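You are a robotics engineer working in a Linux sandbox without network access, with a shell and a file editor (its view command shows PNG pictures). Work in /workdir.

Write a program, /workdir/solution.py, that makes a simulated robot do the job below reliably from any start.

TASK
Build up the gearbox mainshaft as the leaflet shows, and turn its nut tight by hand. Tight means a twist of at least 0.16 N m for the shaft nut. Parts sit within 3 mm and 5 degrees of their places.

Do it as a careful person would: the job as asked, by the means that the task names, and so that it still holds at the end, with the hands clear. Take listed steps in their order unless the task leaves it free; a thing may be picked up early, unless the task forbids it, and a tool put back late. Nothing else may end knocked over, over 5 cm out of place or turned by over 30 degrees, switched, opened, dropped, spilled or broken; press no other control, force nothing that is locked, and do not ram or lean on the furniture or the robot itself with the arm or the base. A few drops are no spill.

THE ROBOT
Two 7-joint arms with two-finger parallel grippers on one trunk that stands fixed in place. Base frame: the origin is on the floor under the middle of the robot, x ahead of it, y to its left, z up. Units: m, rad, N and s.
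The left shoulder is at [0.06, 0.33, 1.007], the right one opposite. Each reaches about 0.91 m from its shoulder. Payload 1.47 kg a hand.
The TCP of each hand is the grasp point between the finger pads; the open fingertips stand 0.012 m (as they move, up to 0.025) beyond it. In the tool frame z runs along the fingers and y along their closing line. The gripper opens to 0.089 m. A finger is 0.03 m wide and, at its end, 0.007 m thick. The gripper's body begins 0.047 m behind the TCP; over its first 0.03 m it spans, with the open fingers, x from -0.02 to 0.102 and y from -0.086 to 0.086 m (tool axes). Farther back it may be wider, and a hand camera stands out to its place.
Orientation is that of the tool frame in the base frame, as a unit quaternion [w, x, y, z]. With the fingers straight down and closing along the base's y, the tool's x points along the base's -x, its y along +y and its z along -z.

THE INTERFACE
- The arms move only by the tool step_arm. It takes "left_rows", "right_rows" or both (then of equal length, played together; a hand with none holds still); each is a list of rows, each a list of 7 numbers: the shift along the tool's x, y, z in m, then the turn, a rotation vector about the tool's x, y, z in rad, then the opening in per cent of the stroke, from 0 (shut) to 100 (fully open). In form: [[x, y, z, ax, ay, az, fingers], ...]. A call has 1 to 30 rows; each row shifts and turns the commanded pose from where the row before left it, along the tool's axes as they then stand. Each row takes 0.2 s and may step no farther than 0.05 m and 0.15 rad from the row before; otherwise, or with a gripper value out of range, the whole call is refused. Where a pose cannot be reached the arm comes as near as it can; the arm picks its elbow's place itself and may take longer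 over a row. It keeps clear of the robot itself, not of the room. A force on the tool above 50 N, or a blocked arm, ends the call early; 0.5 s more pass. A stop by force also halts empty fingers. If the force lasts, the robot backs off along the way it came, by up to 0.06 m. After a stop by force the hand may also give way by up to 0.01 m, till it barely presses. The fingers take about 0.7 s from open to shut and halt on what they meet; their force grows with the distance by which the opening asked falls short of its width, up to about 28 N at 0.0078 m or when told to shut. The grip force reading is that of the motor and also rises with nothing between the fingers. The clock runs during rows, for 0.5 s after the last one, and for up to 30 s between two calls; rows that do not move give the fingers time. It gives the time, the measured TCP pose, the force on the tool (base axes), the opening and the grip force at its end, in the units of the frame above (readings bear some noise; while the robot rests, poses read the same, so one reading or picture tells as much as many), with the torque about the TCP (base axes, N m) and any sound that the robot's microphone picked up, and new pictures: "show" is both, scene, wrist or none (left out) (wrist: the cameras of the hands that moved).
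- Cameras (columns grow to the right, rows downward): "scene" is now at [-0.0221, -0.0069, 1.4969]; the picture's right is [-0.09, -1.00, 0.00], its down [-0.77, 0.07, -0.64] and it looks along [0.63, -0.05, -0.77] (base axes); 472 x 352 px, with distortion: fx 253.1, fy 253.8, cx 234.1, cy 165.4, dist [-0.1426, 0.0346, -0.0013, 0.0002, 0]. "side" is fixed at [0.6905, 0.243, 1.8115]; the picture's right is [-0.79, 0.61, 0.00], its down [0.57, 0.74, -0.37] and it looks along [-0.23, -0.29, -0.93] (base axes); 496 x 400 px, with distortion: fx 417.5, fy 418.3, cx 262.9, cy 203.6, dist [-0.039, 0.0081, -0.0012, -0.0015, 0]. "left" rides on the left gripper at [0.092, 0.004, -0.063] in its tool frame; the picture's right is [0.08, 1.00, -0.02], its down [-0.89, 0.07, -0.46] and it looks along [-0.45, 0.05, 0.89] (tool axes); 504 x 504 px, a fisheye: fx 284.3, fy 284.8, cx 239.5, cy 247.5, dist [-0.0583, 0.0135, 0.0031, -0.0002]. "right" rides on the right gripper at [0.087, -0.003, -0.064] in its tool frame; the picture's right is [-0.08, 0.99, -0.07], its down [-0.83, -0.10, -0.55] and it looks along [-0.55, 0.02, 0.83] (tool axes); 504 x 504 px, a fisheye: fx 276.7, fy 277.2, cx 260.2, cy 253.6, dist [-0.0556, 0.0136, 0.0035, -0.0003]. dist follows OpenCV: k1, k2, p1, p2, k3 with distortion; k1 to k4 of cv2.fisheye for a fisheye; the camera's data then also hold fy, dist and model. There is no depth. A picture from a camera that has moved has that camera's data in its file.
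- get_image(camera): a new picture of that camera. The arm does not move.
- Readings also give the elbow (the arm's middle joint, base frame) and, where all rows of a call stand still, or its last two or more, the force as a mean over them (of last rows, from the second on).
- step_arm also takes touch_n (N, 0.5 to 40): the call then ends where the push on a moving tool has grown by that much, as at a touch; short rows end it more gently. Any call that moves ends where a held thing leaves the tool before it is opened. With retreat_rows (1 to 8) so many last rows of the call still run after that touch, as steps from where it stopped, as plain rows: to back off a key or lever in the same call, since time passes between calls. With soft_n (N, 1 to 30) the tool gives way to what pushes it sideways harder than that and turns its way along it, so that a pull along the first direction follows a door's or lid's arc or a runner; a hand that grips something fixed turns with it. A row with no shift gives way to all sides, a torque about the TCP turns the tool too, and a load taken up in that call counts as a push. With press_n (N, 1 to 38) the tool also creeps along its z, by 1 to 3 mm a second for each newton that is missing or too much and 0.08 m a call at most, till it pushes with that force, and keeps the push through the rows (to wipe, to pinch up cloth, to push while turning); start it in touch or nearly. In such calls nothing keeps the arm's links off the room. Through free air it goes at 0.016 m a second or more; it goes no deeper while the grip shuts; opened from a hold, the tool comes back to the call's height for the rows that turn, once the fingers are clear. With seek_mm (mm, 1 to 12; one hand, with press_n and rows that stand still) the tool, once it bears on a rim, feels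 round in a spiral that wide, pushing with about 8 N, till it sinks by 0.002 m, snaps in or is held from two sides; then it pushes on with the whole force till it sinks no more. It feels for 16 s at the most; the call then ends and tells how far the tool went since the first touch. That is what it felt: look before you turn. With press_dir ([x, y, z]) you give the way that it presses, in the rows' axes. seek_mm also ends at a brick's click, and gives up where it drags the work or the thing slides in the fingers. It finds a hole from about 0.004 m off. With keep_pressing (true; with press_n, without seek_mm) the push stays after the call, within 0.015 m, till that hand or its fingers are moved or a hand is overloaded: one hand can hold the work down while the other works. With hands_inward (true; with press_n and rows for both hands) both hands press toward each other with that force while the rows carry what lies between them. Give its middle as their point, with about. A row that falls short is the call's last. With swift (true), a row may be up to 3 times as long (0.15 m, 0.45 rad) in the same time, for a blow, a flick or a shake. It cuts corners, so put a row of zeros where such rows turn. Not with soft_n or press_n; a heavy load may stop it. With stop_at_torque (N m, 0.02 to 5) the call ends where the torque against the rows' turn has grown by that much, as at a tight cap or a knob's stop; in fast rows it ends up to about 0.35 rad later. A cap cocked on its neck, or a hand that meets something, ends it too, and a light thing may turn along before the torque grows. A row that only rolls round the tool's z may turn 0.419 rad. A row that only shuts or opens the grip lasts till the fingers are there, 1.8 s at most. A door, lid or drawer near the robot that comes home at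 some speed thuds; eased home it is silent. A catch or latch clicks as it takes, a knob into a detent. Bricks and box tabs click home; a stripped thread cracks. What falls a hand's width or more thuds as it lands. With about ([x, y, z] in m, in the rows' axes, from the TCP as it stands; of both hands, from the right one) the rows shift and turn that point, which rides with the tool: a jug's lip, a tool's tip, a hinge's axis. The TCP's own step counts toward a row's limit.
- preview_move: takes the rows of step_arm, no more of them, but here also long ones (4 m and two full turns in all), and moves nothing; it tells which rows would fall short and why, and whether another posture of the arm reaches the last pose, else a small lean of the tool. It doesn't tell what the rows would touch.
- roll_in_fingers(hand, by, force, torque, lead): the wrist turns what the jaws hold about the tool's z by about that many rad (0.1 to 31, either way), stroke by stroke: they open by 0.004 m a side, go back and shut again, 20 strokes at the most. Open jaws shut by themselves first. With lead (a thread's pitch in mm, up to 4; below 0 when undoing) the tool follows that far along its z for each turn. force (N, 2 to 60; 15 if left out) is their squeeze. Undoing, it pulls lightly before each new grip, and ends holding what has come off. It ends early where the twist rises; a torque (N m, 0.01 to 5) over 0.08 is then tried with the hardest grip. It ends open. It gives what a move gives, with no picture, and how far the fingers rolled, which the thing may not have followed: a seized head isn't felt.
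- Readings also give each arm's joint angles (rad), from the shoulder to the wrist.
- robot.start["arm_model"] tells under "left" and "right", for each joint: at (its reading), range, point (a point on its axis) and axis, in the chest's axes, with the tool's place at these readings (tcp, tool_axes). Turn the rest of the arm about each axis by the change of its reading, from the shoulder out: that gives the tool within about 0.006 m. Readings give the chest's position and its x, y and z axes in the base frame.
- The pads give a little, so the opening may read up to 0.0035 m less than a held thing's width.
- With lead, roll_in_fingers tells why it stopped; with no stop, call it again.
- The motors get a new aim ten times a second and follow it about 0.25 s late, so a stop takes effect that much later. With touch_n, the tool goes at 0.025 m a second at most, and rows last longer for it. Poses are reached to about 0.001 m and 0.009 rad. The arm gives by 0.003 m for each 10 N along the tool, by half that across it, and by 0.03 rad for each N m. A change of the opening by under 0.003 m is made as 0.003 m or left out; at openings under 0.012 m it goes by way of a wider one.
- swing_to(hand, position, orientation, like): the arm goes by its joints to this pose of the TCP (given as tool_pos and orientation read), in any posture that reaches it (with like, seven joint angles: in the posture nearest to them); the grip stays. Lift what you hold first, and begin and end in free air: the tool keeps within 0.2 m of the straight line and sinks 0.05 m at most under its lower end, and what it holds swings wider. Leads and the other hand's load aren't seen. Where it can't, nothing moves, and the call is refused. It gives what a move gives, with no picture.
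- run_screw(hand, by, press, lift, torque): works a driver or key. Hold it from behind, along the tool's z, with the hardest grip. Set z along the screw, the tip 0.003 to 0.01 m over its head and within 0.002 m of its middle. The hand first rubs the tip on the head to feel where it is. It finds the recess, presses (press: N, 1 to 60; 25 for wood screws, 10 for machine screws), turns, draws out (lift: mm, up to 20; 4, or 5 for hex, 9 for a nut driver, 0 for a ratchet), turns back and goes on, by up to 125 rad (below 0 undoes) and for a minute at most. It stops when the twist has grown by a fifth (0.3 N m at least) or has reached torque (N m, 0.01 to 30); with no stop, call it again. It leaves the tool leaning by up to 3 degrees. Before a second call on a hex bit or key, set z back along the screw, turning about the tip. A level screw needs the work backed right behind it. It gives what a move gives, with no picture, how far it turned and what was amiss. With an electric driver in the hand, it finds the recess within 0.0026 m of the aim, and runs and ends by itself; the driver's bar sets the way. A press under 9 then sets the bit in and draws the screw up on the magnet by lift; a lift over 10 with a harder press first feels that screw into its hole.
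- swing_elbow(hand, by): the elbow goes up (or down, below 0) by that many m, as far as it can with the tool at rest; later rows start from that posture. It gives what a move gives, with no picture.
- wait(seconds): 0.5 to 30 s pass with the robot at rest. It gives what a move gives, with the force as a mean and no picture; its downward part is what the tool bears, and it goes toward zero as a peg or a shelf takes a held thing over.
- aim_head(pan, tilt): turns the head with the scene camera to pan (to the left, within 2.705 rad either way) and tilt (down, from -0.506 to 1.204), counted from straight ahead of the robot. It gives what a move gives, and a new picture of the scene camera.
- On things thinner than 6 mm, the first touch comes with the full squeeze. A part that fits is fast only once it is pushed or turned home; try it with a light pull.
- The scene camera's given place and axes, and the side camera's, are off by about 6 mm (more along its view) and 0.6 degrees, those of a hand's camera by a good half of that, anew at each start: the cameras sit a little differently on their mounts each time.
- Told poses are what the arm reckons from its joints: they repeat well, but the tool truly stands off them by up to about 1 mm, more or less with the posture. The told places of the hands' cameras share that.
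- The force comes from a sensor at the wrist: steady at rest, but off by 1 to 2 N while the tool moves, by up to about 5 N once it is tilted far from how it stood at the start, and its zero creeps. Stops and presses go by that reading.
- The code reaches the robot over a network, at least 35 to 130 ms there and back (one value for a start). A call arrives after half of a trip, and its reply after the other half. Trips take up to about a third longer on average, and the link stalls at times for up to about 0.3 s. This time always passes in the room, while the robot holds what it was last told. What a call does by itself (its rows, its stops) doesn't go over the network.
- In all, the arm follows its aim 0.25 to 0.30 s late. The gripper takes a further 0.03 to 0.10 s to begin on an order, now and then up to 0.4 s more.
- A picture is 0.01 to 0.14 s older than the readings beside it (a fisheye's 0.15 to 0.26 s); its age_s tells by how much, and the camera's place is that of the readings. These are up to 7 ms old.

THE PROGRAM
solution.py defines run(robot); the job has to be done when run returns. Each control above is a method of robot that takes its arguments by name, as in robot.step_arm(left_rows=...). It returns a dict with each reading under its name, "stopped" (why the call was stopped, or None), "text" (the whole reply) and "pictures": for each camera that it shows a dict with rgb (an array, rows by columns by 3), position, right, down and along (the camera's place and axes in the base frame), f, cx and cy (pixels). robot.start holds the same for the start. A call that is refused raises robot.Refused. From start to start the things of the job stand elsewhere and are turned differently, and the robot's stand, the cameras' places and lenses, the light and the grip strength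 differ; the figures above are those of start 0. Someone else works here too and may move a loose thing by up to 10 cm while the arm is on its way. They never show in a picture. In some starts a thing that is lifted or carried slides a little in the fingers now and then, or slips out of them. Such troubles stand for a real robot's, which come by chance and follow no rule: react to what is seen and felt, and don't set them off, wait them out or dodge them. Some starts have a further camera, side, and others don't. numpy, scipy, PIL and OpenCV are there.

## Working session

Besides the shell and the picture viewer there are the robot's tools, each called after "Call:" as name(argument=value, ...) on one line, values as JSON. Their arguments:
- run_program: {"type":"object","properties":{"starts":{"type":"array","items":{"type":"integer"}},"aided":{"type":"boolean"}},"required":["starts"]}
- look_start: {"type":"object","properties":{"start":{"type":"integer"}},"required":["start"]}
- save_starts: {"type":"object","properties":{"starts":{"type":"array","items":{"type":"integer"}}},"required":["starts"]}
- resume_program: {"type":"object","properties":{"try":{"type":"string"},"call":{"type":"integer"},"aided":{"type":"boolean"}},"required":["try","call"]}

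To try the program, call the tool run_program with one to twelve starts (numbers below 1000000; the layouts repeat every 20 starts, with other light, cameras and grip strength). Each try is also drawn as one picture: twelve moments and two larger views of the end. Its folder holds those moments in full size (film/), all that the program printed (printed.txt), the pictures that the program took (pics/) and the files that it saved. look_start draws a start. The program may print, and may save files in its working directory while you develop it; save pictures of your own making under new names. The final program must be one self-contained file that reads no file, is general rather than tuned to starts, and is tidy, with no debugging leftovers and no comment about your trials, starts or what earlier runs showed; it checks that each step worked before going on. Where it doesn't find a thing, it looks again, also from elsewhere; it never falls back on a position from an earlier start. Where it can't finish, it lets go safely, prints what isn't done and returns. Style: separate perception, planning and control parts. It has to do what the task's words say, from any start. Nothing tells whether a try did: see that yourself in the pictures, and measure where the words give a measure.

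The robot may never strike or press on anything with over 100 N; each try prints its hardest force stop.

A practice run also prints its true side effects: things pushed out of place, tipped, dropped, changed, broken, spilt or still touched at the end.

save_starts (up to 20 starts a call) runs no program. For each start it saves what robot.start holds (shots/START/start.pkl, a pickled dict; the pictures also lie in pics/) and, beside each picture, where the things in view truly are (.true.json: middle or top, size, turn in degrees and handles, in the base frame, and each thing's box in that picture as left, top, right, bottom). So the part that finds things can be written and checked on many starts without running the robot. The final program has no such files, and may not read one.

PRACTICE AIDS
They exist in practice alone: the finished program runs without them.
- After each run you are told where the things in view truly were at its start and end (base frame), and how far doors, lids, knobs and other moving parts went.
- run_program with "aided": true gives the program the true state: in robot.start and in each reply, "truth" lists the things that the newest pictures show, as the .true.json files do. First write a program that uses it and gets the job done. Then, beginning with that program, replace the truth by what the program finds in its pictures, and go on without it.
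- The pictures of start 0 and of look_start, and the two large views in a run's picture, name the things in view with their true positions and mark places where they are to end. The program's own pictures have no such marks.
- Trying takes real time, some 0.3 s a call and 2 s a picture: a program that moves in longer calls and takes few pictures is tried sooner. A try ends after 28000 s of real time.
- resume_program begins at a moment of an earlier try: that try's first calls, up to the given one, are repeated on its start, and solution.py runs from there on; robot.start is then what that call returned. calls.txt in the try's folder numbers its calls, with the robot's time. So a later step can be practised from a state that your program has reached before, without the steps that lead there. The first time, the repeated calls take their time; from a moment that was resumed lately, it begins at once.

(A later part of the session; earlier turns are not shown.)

View /workdir/dev/scenes0.png

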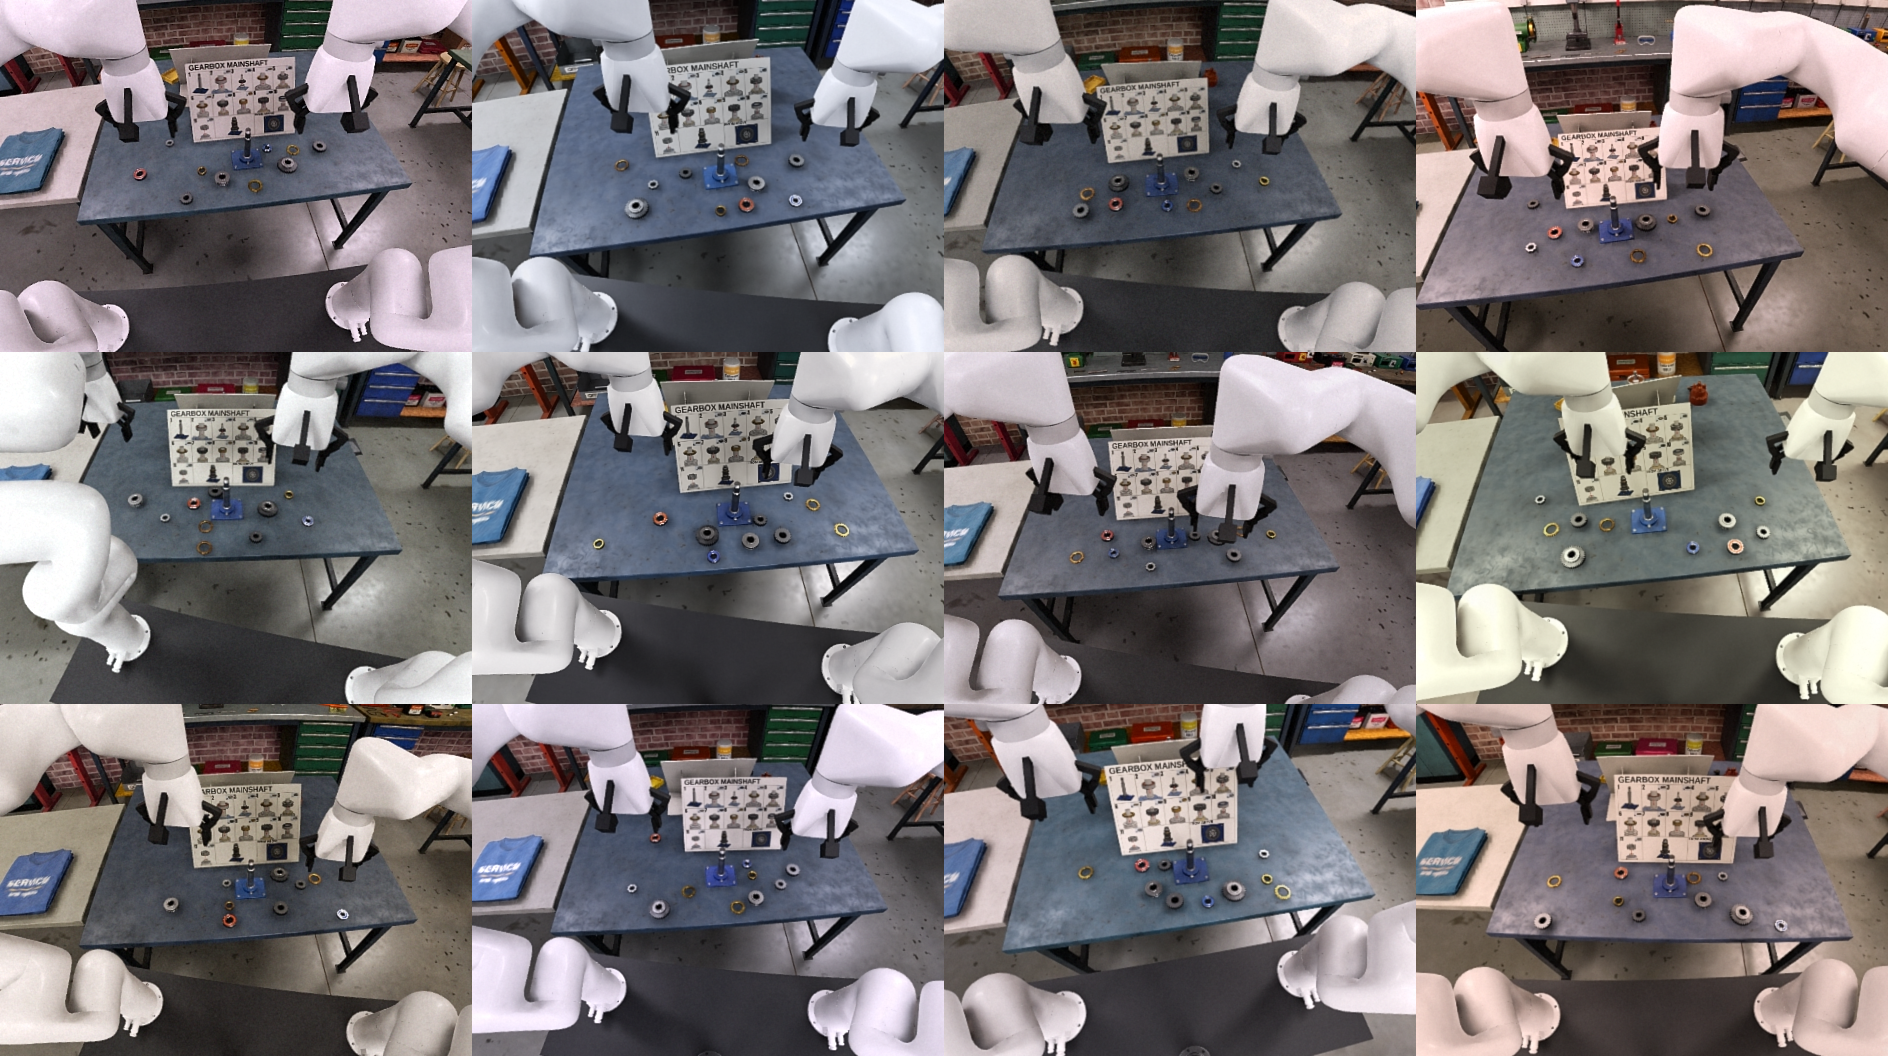

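```bash
cd /workdir; cat > dev/base.py <<'E'
import numpy as np, cv2, pickle
from scipy.spatial.transform import Rotation as Rot

def quat_R(q): return Rot.from_quat([q[1],q[2],q[3],q[0]]).as_matrix()
def R_quat(R):
    q=Rot.from_matrix(R).as_quat(); return [float(q[3]),float(q[0]),float(q[1]),float(q[2])]
DOWN=np.diag([-1.,1.,-1.])
def Rz(a): return Rot.from_rotvec([0,0,a]).as_matrix()
def Ry(a): return Rot.from_rotvec([0,a,0]).as_matrix()
def Rx(a): return Rot.from_rotvec([a,0,0]).as_matrix()

class Cam:
    def __init__(s,p):
        s.rgb=p.get('rgb'); s.pos=np.array(p['position'],float)
        R=np.array([p['right'],p['down'],p['along']],float)
        u,_,vt=np.linalg.svd(R); s.R=u@vt
        s.fx=p['f']; s.fy=p.get('fy',p['f']); s.cx=p['cx']; s.cy=p['cy']
        s.dist=np.array(p.get('dist',[0]*5),float); s.fish=p.get('model')=='fisheye'
        s.K=np.array([[s.fx,0,s.cx],[0,s.fy,s.cy],[0,0,1.]])
    def project(s,P):
        c=(np.asarray(P,float)-s.pos)@s.R.T
        x,y,z=c[...,0],c[...,1],c[...,2]
        d=s.dist
        if s.fish:
            r=np.hypot(x,y)+1e-12; t=np.arctan2(r,z); t2=t*t
            k=t*(1+t2*(d[0]+t2*(d[1]+t2*(d[2]+t2*d[3]))))/r
            u,v=x*k,y*k
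        else:
            z=np.maximum(z,1e-6);x=x/z;y=y/z;r2=x*x+y*y
            k=1+r2*(d[0]+r2*(d[1]+r2*d[4]))
            u=x*k+2*d[2]*x*y+d[3]*(r2+2*x*x); v=y*k+d[2]*(r2+2*y*y)+2*d[3]*x*y
        return np.stack([u*s.fx+s.cx,v*s.fy+s.cy],-1)
    def rays(s,uv):
        uv=np.asarray(uv,float).reshape(-1,1,2)
        n=(cv2.fisheye.undistortPoints(uv,s.K,s.dist[:4]) if s.fish else cv2.undistortPoints(uv,s.K,s.dist))[:,0]
        d=np.c_[n,np.ones(len(n))]@s.R
        return d/np.linalg.norm(d,axis=1,keepdims=True)
    def onz(s,uv,z):
        d=s.rays(uv); return s.pos+d*((z-s.pos[2])/d[:,2])[:,None]
    def sample(s,P,interp=cv2.INTER_CUBIC):
        uv=s.project(P).astype(np.float32)
        return cv2.remap(s.rgb,uv[...,0],uv[...,1],interp)
    def ortho(s,c,z,half,res,interp=cv2.INTER_CUBIC):
        hx,hy=(half,half) if np.isscalar(half) else half
        xs=c[0]+np.arange(hx,-hx,-res); ys=c[1]+np.arange(hy,-hy,-res)
        X,Y=np.meshgrid(xs,ys,indexing='ij')
        return s.sample(np.stack([X,Y,np.full_like(X,z)],-1),interp)

class Arm:
    def __init__(s,robot,side):
        s.robot=robot; s.side=side; s.r=robot.start; s.grip=min(100,s.r[side+'_grip_width']/0.089*100)
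        s.sync()
    def sync(s):
        s.p=np.array(s.r[s.side+'_tool_pos']); s.R=quat_R(s.r[s.side+'_orientation'])
    def rows(s,p,R,grip,step=0.04):
        rv=Rot.from_matrix(s.R.T@R).as_rotvec()
        n=int(max(1,np.ceil(np.linalg.norm(p-s.p)/step),np.ceil(np.linalg.norm(rv)/0.14)))
        out=[];Rc=s.R
        for i in range(n):
            out.append([*(Rc.T@(p-s.p)/n),*(rv/n),grip]); Rc=Rc@Rot.from_rotvec(rv/n).as_matrix()
        return [[float(x) for x in r] for r in out]
    def step(s,rows,**kw):
        s.r=s.robot.step_arm(**{s.side+'_rows':rows},**kw); s.sync(); return s.r
    def go(s,p=None,R=None,grip=None,step=0.04,hold=0,**kw):
        p=s.p if p is None else np.array(p,float); R=s.R if R is None else R
        if grip is not None: s.grip=grip
        rows=s.rows(p,R,s.grip,step)+[[0,0,0,0,0,0,s.grip]]*hold
        while rows:
            s.step(rows[:30],**kw); rows=rows[30:]
            if s.r['stopped']: print('stopped',s.r['stopped']);break
        return s.r
    def pic(s):
        return s.robot.get_image(camera=s.side)['pictures'][s.side]
E
cat > dev/t1.py <<'E'
import sys; sys.path.insert(0,'dev')
from base import *
import json
ims=[]
for s in range(20):
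    d=pickle.load(open(f'shots/{s}/start.pkl','rb'))
    z=json.load(open(f'shots/{s}/pics/000_scene.true.json'))['things'][0]['foot_top_z'][0]
    ims.append(np.hstack([Cam(d['pictures'][k]).ortho((0.6,0),z,(0.4,0.65),0.002) for k in('scene','left','right')]))
cv2.imwrite('dev/o.png',np.vstack(ims[:3])[:,:,::-1])
E
python3 dev/t1.py
```

```text
(no output)
```

View /workdir/dev/o.png

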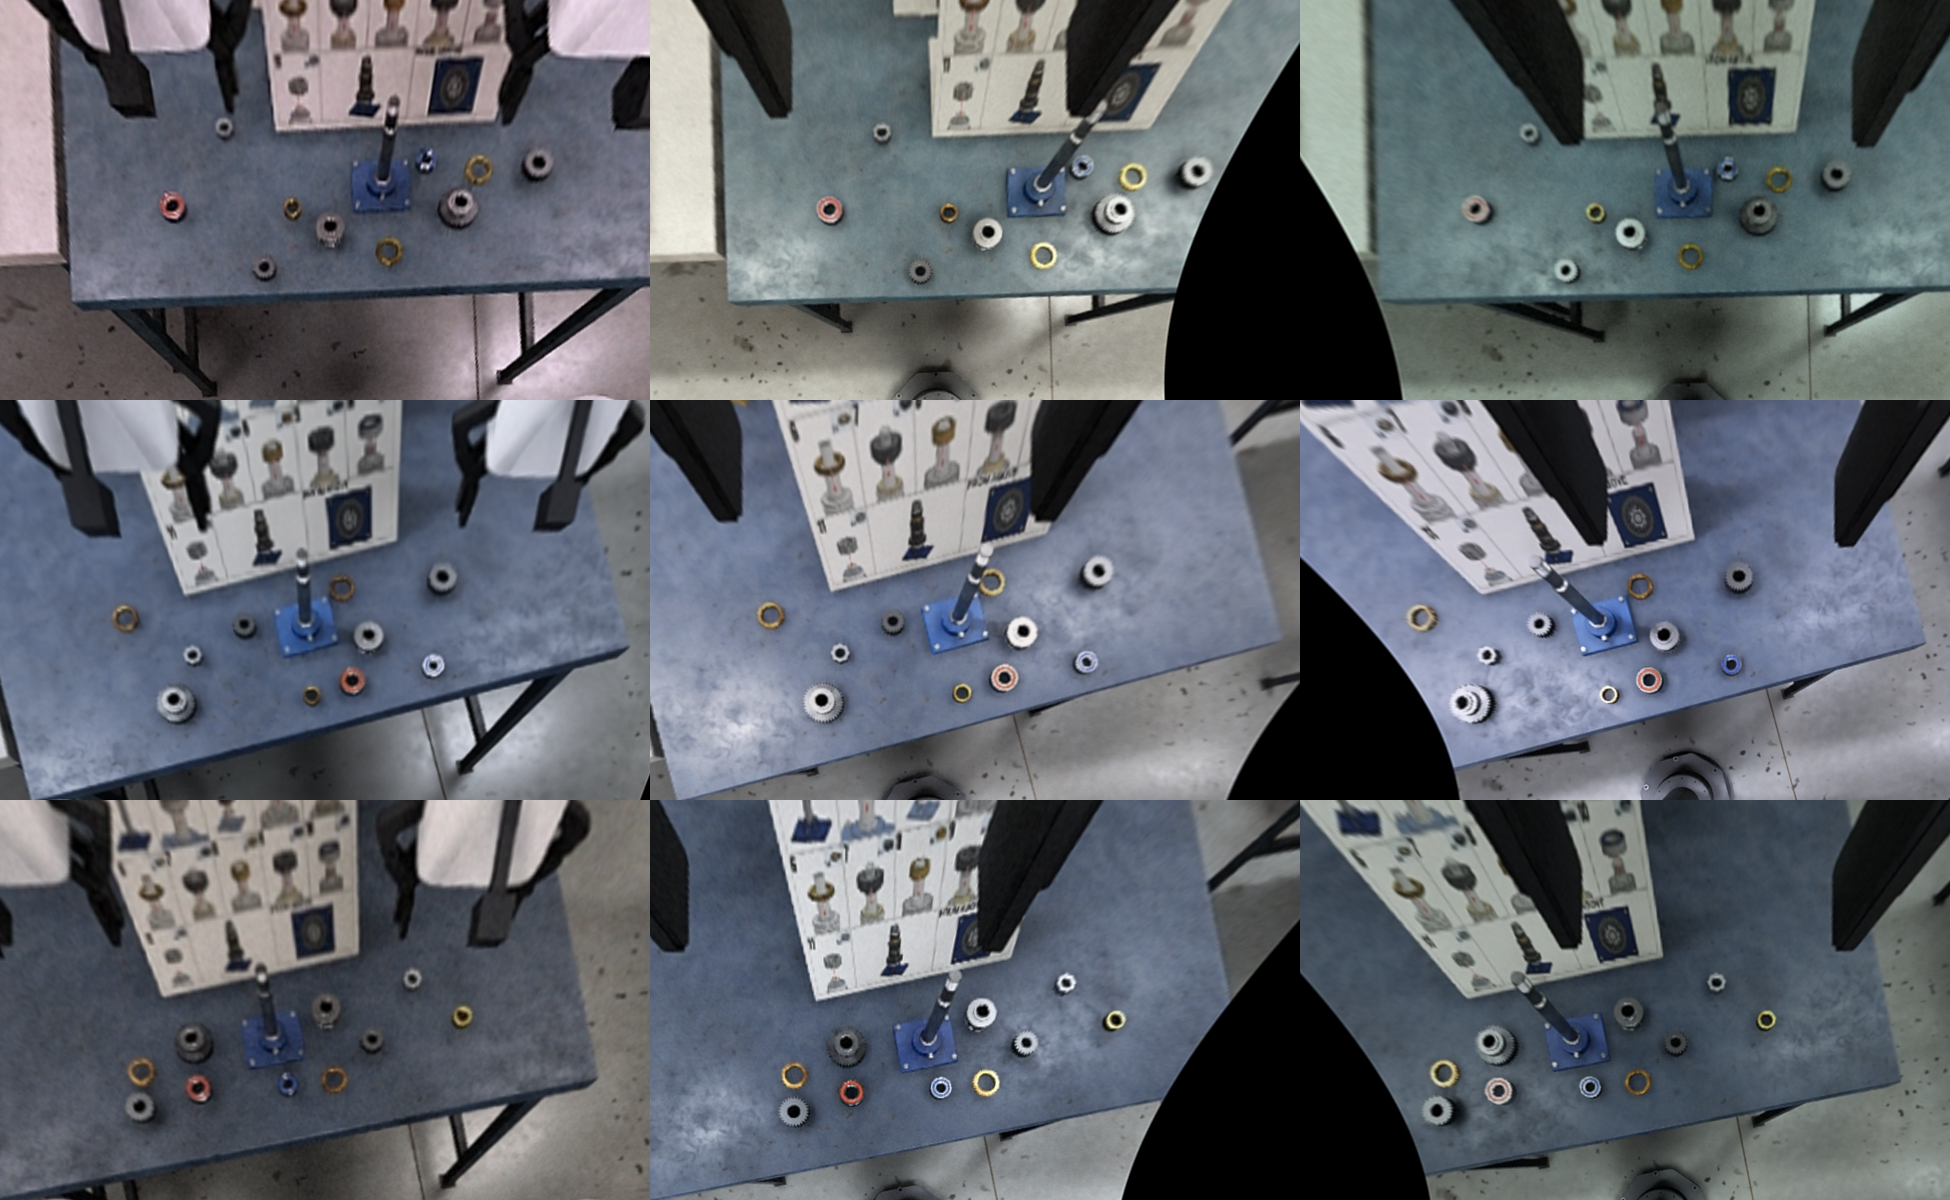

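```bash
cd /workdir; cat > dev/e1.py <<'E'

def run(robot):
    log=[]
    a=Arm(robot,'right'); l=Arm(robot,'left')
    truth=robot.start['truth']; print(truth)
    l.go([0.35,0.35,1.15])
    off=np.array([0.087,0,-0.064])
    def shot(tag):
        p=a.pic(); log.append((tag,p,a.p.copy(),a.R.copy())); print(tag,a.p,a.r['right_joint angles'],a.r['clock'])
    def camto(c,R,tag):
        a.go(np.array(c)-R@off,R); shot(tag)
    R=Ry(-0.75)@DOWN
    camto([0.60,-0.125,1.03],R,'leaf')
    print(a.r['text'])
    R=Ry(-0.6)@DOWN
    for x,z in((0.75,1.02),(0.70,0.98)):
      for y in(0.0,-0.125,-0.25):
        camto([x,y,z+0.0],R,'leaf')
    camto([0.5,-0.25,1.05],Ry(-0.3)@DOWN,'x')
    camto([0.42,-0.12,1.05],DOWN,'shaft')
    a.go([0.61,-0.12,0.97],DOWN);shot('shaft')
    a.go([0.5,-0.12,0.97],DOWN);
    a.go([0.53,-0.12,0.88],DOWN);shot('shaft')
    a.go([0.53,-0.12,0.88],Ry(-0.6)@DOWN);shot('shaft')
    a.go([0.5,-0.12,0.98],DOWN);
    things=truth['things'] if isinstance(truth,dict) else truth
    for t in things:
        c=t['centre']
        if c[1]>0.2: continue
        a.go([c[0],c[1],0.99],DOWN)
        a.go([c[0],c[1],0.80],DOWN);shot(t['name'])
        a.go([c[0],c[1],0.99],DOWN)
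    pickle.dump(log,open('log.pkl','wb'))
E
sed -i 's/if c\[1\]>0.2: continue/if c[1]>0.15 or t["name"]=="small bearing": continue/' dev/e1.py
cat dev/base.py dev/e1.py > solution.py
```

```text
(no output)
```

Call:
run_program(starts=[0], aided=true)

```text
start 0: the program ran to its end; ended at 74 s after 55 calls; force stops 0; side effects: none; picture: runs/002_start0/film.png
truly, at the start (base frame, m): large bearing middle [0.573, 0.292, 0.748], turned 165.0 degrees; large gear middle [0.566, -0.267, 0.754], turned 69.0 degrees; synchro hub middle [0.524, -0.015, 0.753], turned 173.0 degrees; medium gear middle [0.642, -0.419, 0.752], turned 76.0 degrees; bronze spacer middle [0.57, 0.058, 0.747], turned 49.0 degrees; small gear middle [0.453, 0.114, 0.748], turned 10.0 degrees; small bearing middle [0.66, -0.205, 0.747], turned 107.0 degrees; synchro ring middle [0.486, -0.131, 0.745], turned 129.0 degrees; synchro ring middle [0.643, -0.309, 0.745], turned -148.0 degrees; shaft nut middle [0.726, 0.189, 0.748], turned -156.0 degrees
truly, at the end (base frame, m): large bearing middle [0.573, 0.292, 0.748], turned 165.0 degrees; large gear middle [0.566, -0.267, 0.754], turned 69.0 degrees; synchro hub middle [0.524, -0.015, 0.753], turned 173.0 degrees; medium gear middle [0.642, -0.419, 0.752], turned 76.0 degrees; bronze spacer middle [0.57, 0.058, 0.747], turned 49.0 degrees; small gear middle [0.453, 0.114, 0.748], turned 10.0 degrees; small bearing middle [0.66, -0.205, 0.747], turned 107.0 degrees; synchro ring middle [0.486, -0.131, 0.745], turned 129.0 degrees; synchro ring middle [0.643, -0.309, 0.745], turned -148.0 degrees; shaft nut middle [0.726, 0.189, 0.748], turned -156.0 degrees; mainshaft leaflet middle [0.831, -0.123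, 0.877], turned -88.0 degrees
24, -0.045, 0.36, -2.721] 5.4
clock: 5.4
left_tool_pos: [0.3504, 0.3494, 1.1509]
left_orientation: [0.001, -0.001, 1.0, -0.001]
left_contact_force: [0.4, 0.1, -0.7]
left_wrist_torque: [-0.01, 0.06, 0.0]
left_grip_width: 0.0889
left_gripper_force: 0.0
left_joint angles: [0.689, -0.682, -0.445, 2.021, -0.279, 1.745, -2.855]
left_elbow: [-0.0401, 0.4421, 1.264]
right_tool_pos: [0.7076, -0.125, 1.0438]
right_orientation: [0.367, 0.0, 0.93, 0.002]
right_contact_force: [0.2, 0.2, 0.3]
right_wrist_torque: [-0.04, 0.0, 0.01]
right_grip_width: 0.0889
right_gripper_force: 0.0
right_joint angles: [1.047, 0.342, -0.784, 1.824, -0.045, 0.36, -2.721]
right_elbow: [0.159, -0.2331, 1.2699]
right joints allow a turn about the tool's z of: [6.283, -0.524]
chest position: [0.0, -0.0001, 1.007]
chest axes: [[1.0, 0.0, 0.0], [0.0, 1.0, 0.0], [0.0, 0.0, 1.0]]
head pan, tilt: [-0.086, 0.883]
leaf [ 0.8245 -0.0267  1.022 ] [0.534, 1.131, -0.449, 0.417, 0.161, 1.042, -2.724] 7.1
leaf [ 0.8583 -0.1262  1.0145] [0.37, 1.107, -0.333, 0.463, 0.148, 1.012, -2.876] 8.7
leaf [ 0.8584 -0.2472  1.017 ] [0.216, 0.827, -0.19, 0.948, 0.099, 0.778, -3.063] 10.2
leaf [ 0.8086 -0.0018  0.9753] [0.565, 1.03, -0.248, 0.691, -0.077, 0.904, -2.615] 12.6
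leaf [ 0.8078 -0.1242  0.9764] [0.475, 0.724, -0.258, 1.243, -0.03, 0.614, -2.794] 14.9
leaf [ 0.808  -0.2507  0.9757] [0.162, 0.6, -0.059, 1.431, -0.065, 0.51, -2.972] 16.5
x [ 0.6031 -0.2503  1.0156] [0.173, 0.028, -0.012, 1.962, -0.061, 0.86, -2.946] 19.4
shaft [ 0.5059 -0.1196  0.9862] [0.314, 0.065, 0.133, 1.911, -0.014, 1.166, -2.69] 21.1
shaft [ 0.6096 -0.1197  0.9694] [0.274, 0.408, 0.112, 1.497, -0.04, 1.239, -2.752] 23.2
shaft [ 0.5305 -0.1197  0.8808] [0.283, 0.248, 0.148, 1.993, -0.047, 0.904, -2.69] 27.2
shaft [ 0.5294 -0.1213  0.8793] [0.405, 0.07, -0.009, 2.396, -1.089, 0.246, -1.73] 29.7
large gear [ 0.5659 -0.2677  0.8012] [0.239, 0.374, -0.12, 2.073, 0.063, 0.702, -3.061] 34.6
synchro hub [ 0.5252 -0.0143  0.8014] [0.524, 0.511, 0.079, 1.854, -0.051, 0.773, -2.519] 40.7
medium gear [ 0.6427 -0.4168  0.8   ] [-0.714, 0.731, 0.693, 1.686, -0.56, 0.935, -2.946] 48.0
bronze spacer [0.5692 0.0584 0.8001] [0.141, 0.927, 0.75, 1.388, -0.663, 1.091, -2.142] 56.0
small gear [0.453  0.1139 0.7997] [0.223, 0.784, 0.78, 1.66, -0.642, 0.972, -1.911] 61.2
synchro ring [ 0.4846 -0.13    0.8002] [-0.394, 0.403, 0.845, 2.215, -0.466, 0.712, -2.375] 66.5
synchro ring [ 0.6428 -0.3102  0.7993] [-0.534, 0.712, 0.686, 1.714, -0.552, 0.922, -2.768] 71.8
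```

```bash
cd /workdir; ls runs/002_start0 runs/002_start0/pics; head -c 1500 runs/002_start0/printed.txt; head -20 runs/002_start0/calls.txt | cut -c1-300; cat > dev/mont.py <<'E'
import sys,pickle,numpy as np,cv2
def mont(ims,cols,out,scale=1,labels=None):
    h=max(i.shape[0] for i in ims); w=max(i.shape[1] for i in ims)
    rows=(len(ims)+cols-1)//cols
    M=np.zeros((int(rows*h*scale),int(cols*w*scale),3),np.uint8)
    for k,i in enumerate(ims):
        if i.ndim==2: i=np.dstack([i]*3)
        i=cv2.resize(np.ascontiguousarray(i),None,fx=scale,fy=scale,interpolation=cv2.INTER_CUBIC if scale>=1 else cv2.INTER_AREA)
        if labels: cv2.putText(i,str(labels[k]),(3,14),0,0.45,(255,255,0),1)
        y=int(k//cols*h*scale);x=int(k%cols*w*scale)
        i=i[:M.shape[0]-y,:M.shape[1]-x]
        M[y:y+i.shape[0],x:x+i.shape[1]]=i
    cv2.imwrite(out,M[:,:,::-1])
E
cd dev; python3 -c "
from mont import *
L=pickle.load(open('../runs/002_start0/log.pkl','rb'))
mont([l[1]['rgb'][::-1,::-1] for l in L[:7]],4,'a.png',1)
mont([l[1]['rgb'][::-1,::-1] for l in L[7:]],4,'b.png',1)
"
```

```text
runs/002_start0:
calls.txt
film
film.png
log.pkl
pics
printed.txt
solution.py

runs/002_start0/pics:
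000_left.json
000_left.png
000_right.json
000_right.png
000_scene.json
000_scene.png
000_side.json
000_side.png
004_right.json
004_right.png
006_right.json
006_right.png
008_right.json
008_right.png
010_right.json
010_right.png
013_right.json
013_right.png
015_right.json
015_right.png
017_right.json
017_right.png
020_right.json
020_right.png
022_right.json
022_right.png
024_right.json
024_right.png
028_right.json
028_right.png
030_right.json
030_right.png
035_right.json
035_right.png
040_right.json
040_right.png
045_right.json
045_right.png
051_right.json
051_right.png
056_right.json
056_right.png
061_right.json
061_right.png
066_right.json
066_right.png
[{'name': 'large bearing', 'centre': [0.573, 0.292, 0.748], 'size': [0.05, 0.05, 0.014], 'yaw': 165.0, 'tilt': 0, 'foot_top_z': [0.741, 0.756]}, {'name': 'large gear', 'centre': [0.566, -0.267, 0.754], 'size': [0.075, 0.075, 0.025], 'yaw': 69.0, 'tilt': 0, 'foot_top_z': [0.741, 0.766]}, {'name': 'synchro hub', 'centre': [0.524, -0.015, 0.753], 'size': [0.056, 0.056, 0.024], 'yaw': 173.0, 'tilt': 0, 'foot_top_z': [0.741, 0.765]}, {'name': 'medium gear', 'centre': [0.642, -0.419, 0.752], 'size': [0.055, 0.055, 0.021], 'yaw': 76.0, 'tilt': 0, 'foot_top_z': [0.741, 0.762]}, {'name': 'bronze spacer', 'centre': [0.57, 0.058, 0.747], 'size': [0.034, 0.034, 0.012], 'yaw': 49.0, 'tilt': 0, 'foot_top_z': [0.741, 0.753]}, {'name': 'small gear', 'centre': [0.453, 0.114, 0.748], 'size': [0.044, 0.044, 0.013], 'yaw': 10.0, 'tilt': 0, 'foot_top_z': [0.741, 0.755]}, {'name': 'small bearing', 'centre': [0.66, -0.205, 0.747], 'size': [0.04, 0.04, 0.012], 'yaw': 107.0, 'tilt': 0, 'foot_top_z': [0.741, 0.753]}, {'name': 'synchro ring', 'centre': [0.486, -0.131, 0.745], 'size': [0.05, 0.05, 0.008], 'yaw': 129.0, 'tilt': 0, 'foot_top_z': [0.741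, 0.749]}, {'name': 'synchro ring', 'centre': [0.643, -0.309, 0.745], 'size': [0.05, 0.05, 0.008], 'yaw': -148.0, 'tilt': 0, 'foot_top_z': [0.741, 0.749]}, {'name': 'shaft nut', 'centre': [0.726, 0.189, 0.748], 'size': [0.034, 0.034, 0.012], 'yaw': -156.0, 'tilt': 0, 'foot_top_z': [0.741, 0.754]}]
leaf [ 0.7076 -0.125   1.0438] [1.047, 0.342, -0.784, 1.824, 1 2.6 s step_arm
2 5.4 s step_arm
3 5.5 s get_image
4 7.1 s step_arm
5 7.2 s get_image
6 8.7 s step_arm
7 8.8 s get_image
8 10.2 s step_arm
9 10.3 s get_image
10 12.6 s step_arm
11 12.7 s get_image
12 14.9 s step_arm
13 15.0 s get_image
14 16.5 s step_arm
15 16.6 s get_image
16 19.4 s step_arm
17 19.5 s get_image
18 21.1 s step_arm
19 21.2 s get_image
20 23.2 s step_arm
```

View /workdir/dev/a.png

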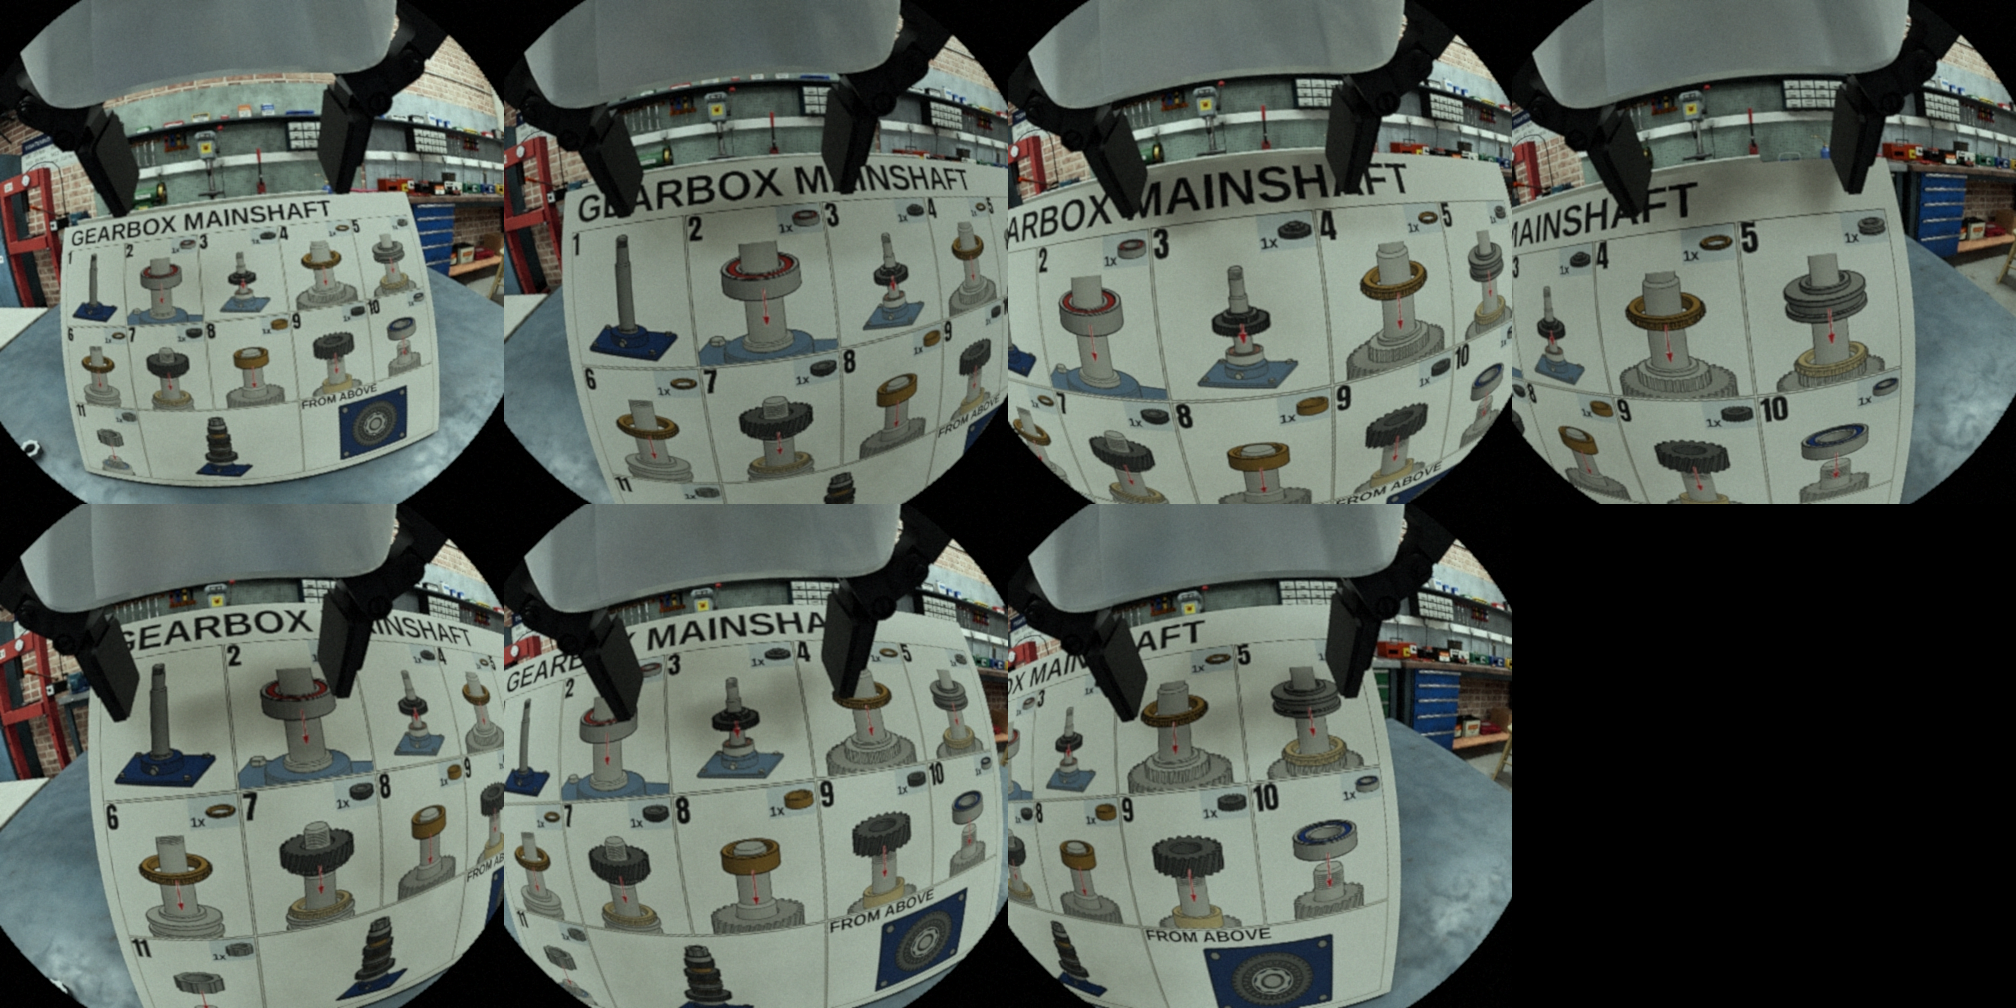

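View /workdir/dev/b.png

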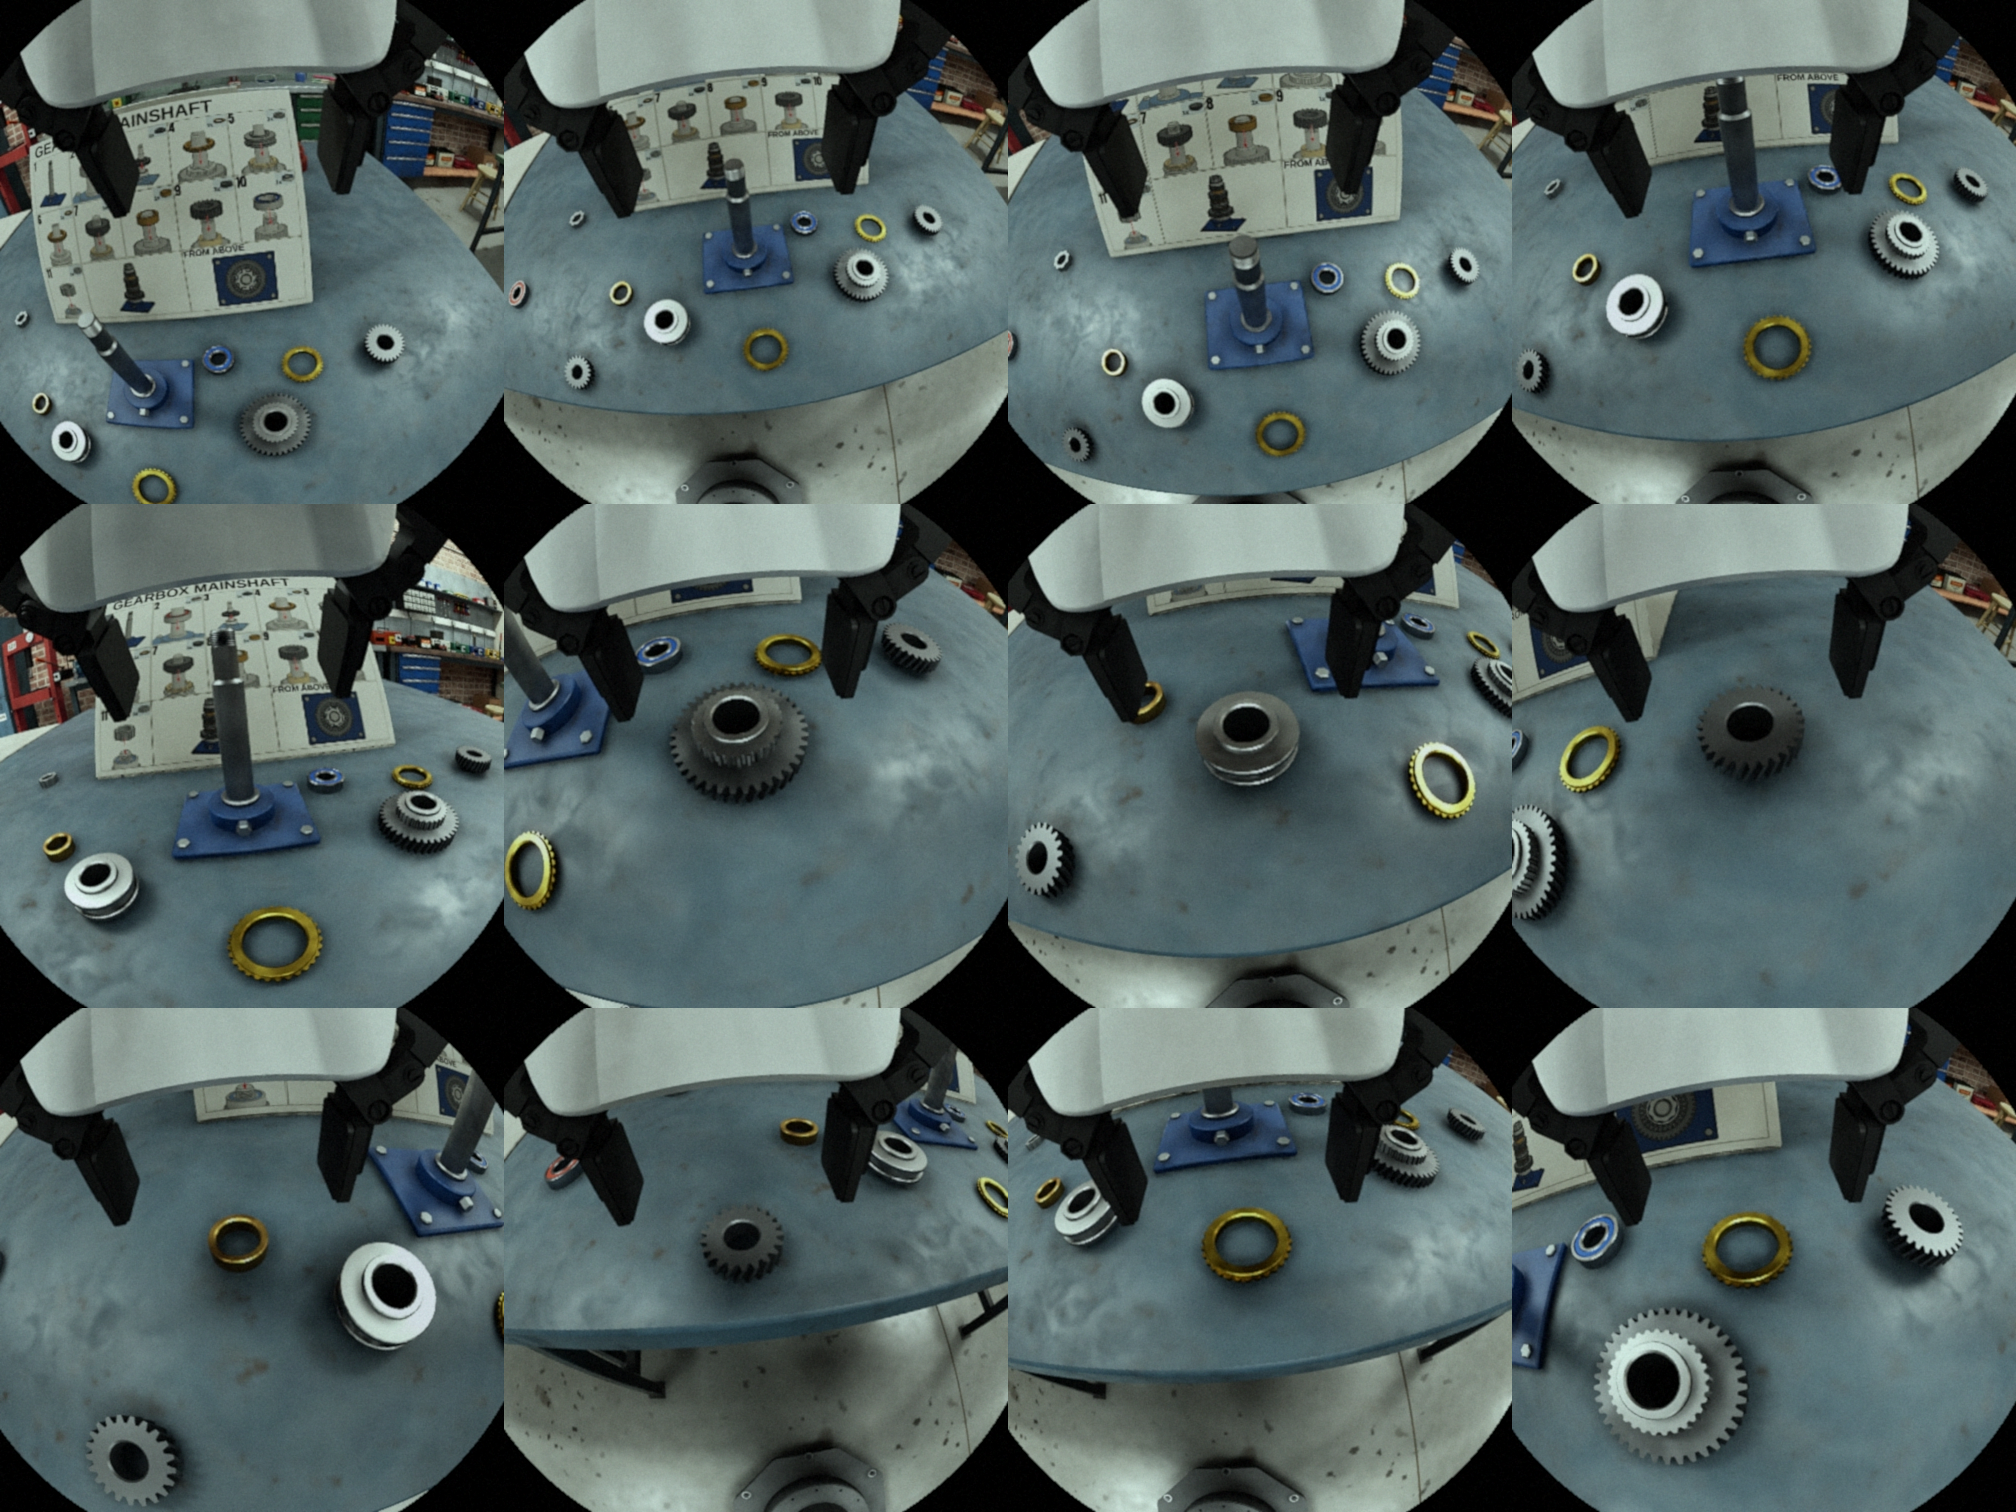

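```bash
cd /workdir/dev; cat > t2.py <<'E'
from base import *
from mont import *
L=pickle.load(open('../runs/002_start0/log.pkl','rb'))
ims=[]
for i in (7,8,9,10,11):
    c=Cam(L[i][1]); S=np.array([0.612,-0.119,0])
    d=S-c.pos; d[2]=0; d/=np.linalg.norm(d); e=np.array([d[1],-d[0],0])
    U,Z=np.meshgrid(np.arange(-0.04,0.04,0.0002),np.arange(0.93,0.73,-0.0002))
    im=c.sample(S+U[...,None]*e+Z[...,None]*np.array([0,0,1.]))
    im=(255*(im/255.)**0.7).astype(np.uint8)
    for k in range(0,1000,50): cv2.line(im,(0,k),(12,k),(255,0,0))
    for k in range(0,400,50): cv2.line(im,(k,0),(k,12),(255,0,0))
    ims.append(im)
mont(ims,5,'a.png')
E
python3 t2.py; python3 -c "
from mont import *
L=pickle.load(open('../runs/002_start0/log.pkl','rb'))
g=lambda i:(255*(L[i][1]['rgb'][::-1,::-1]/255.)**0.7).astype(np.uint8)
mont([g(2)[190:504,60:460],g(3)[190:504,60:460],g(4)[190:504,60:460],g(5)[190:504,60:460]],2,'b.png',2.2)
"
```

```text
(no output)
```

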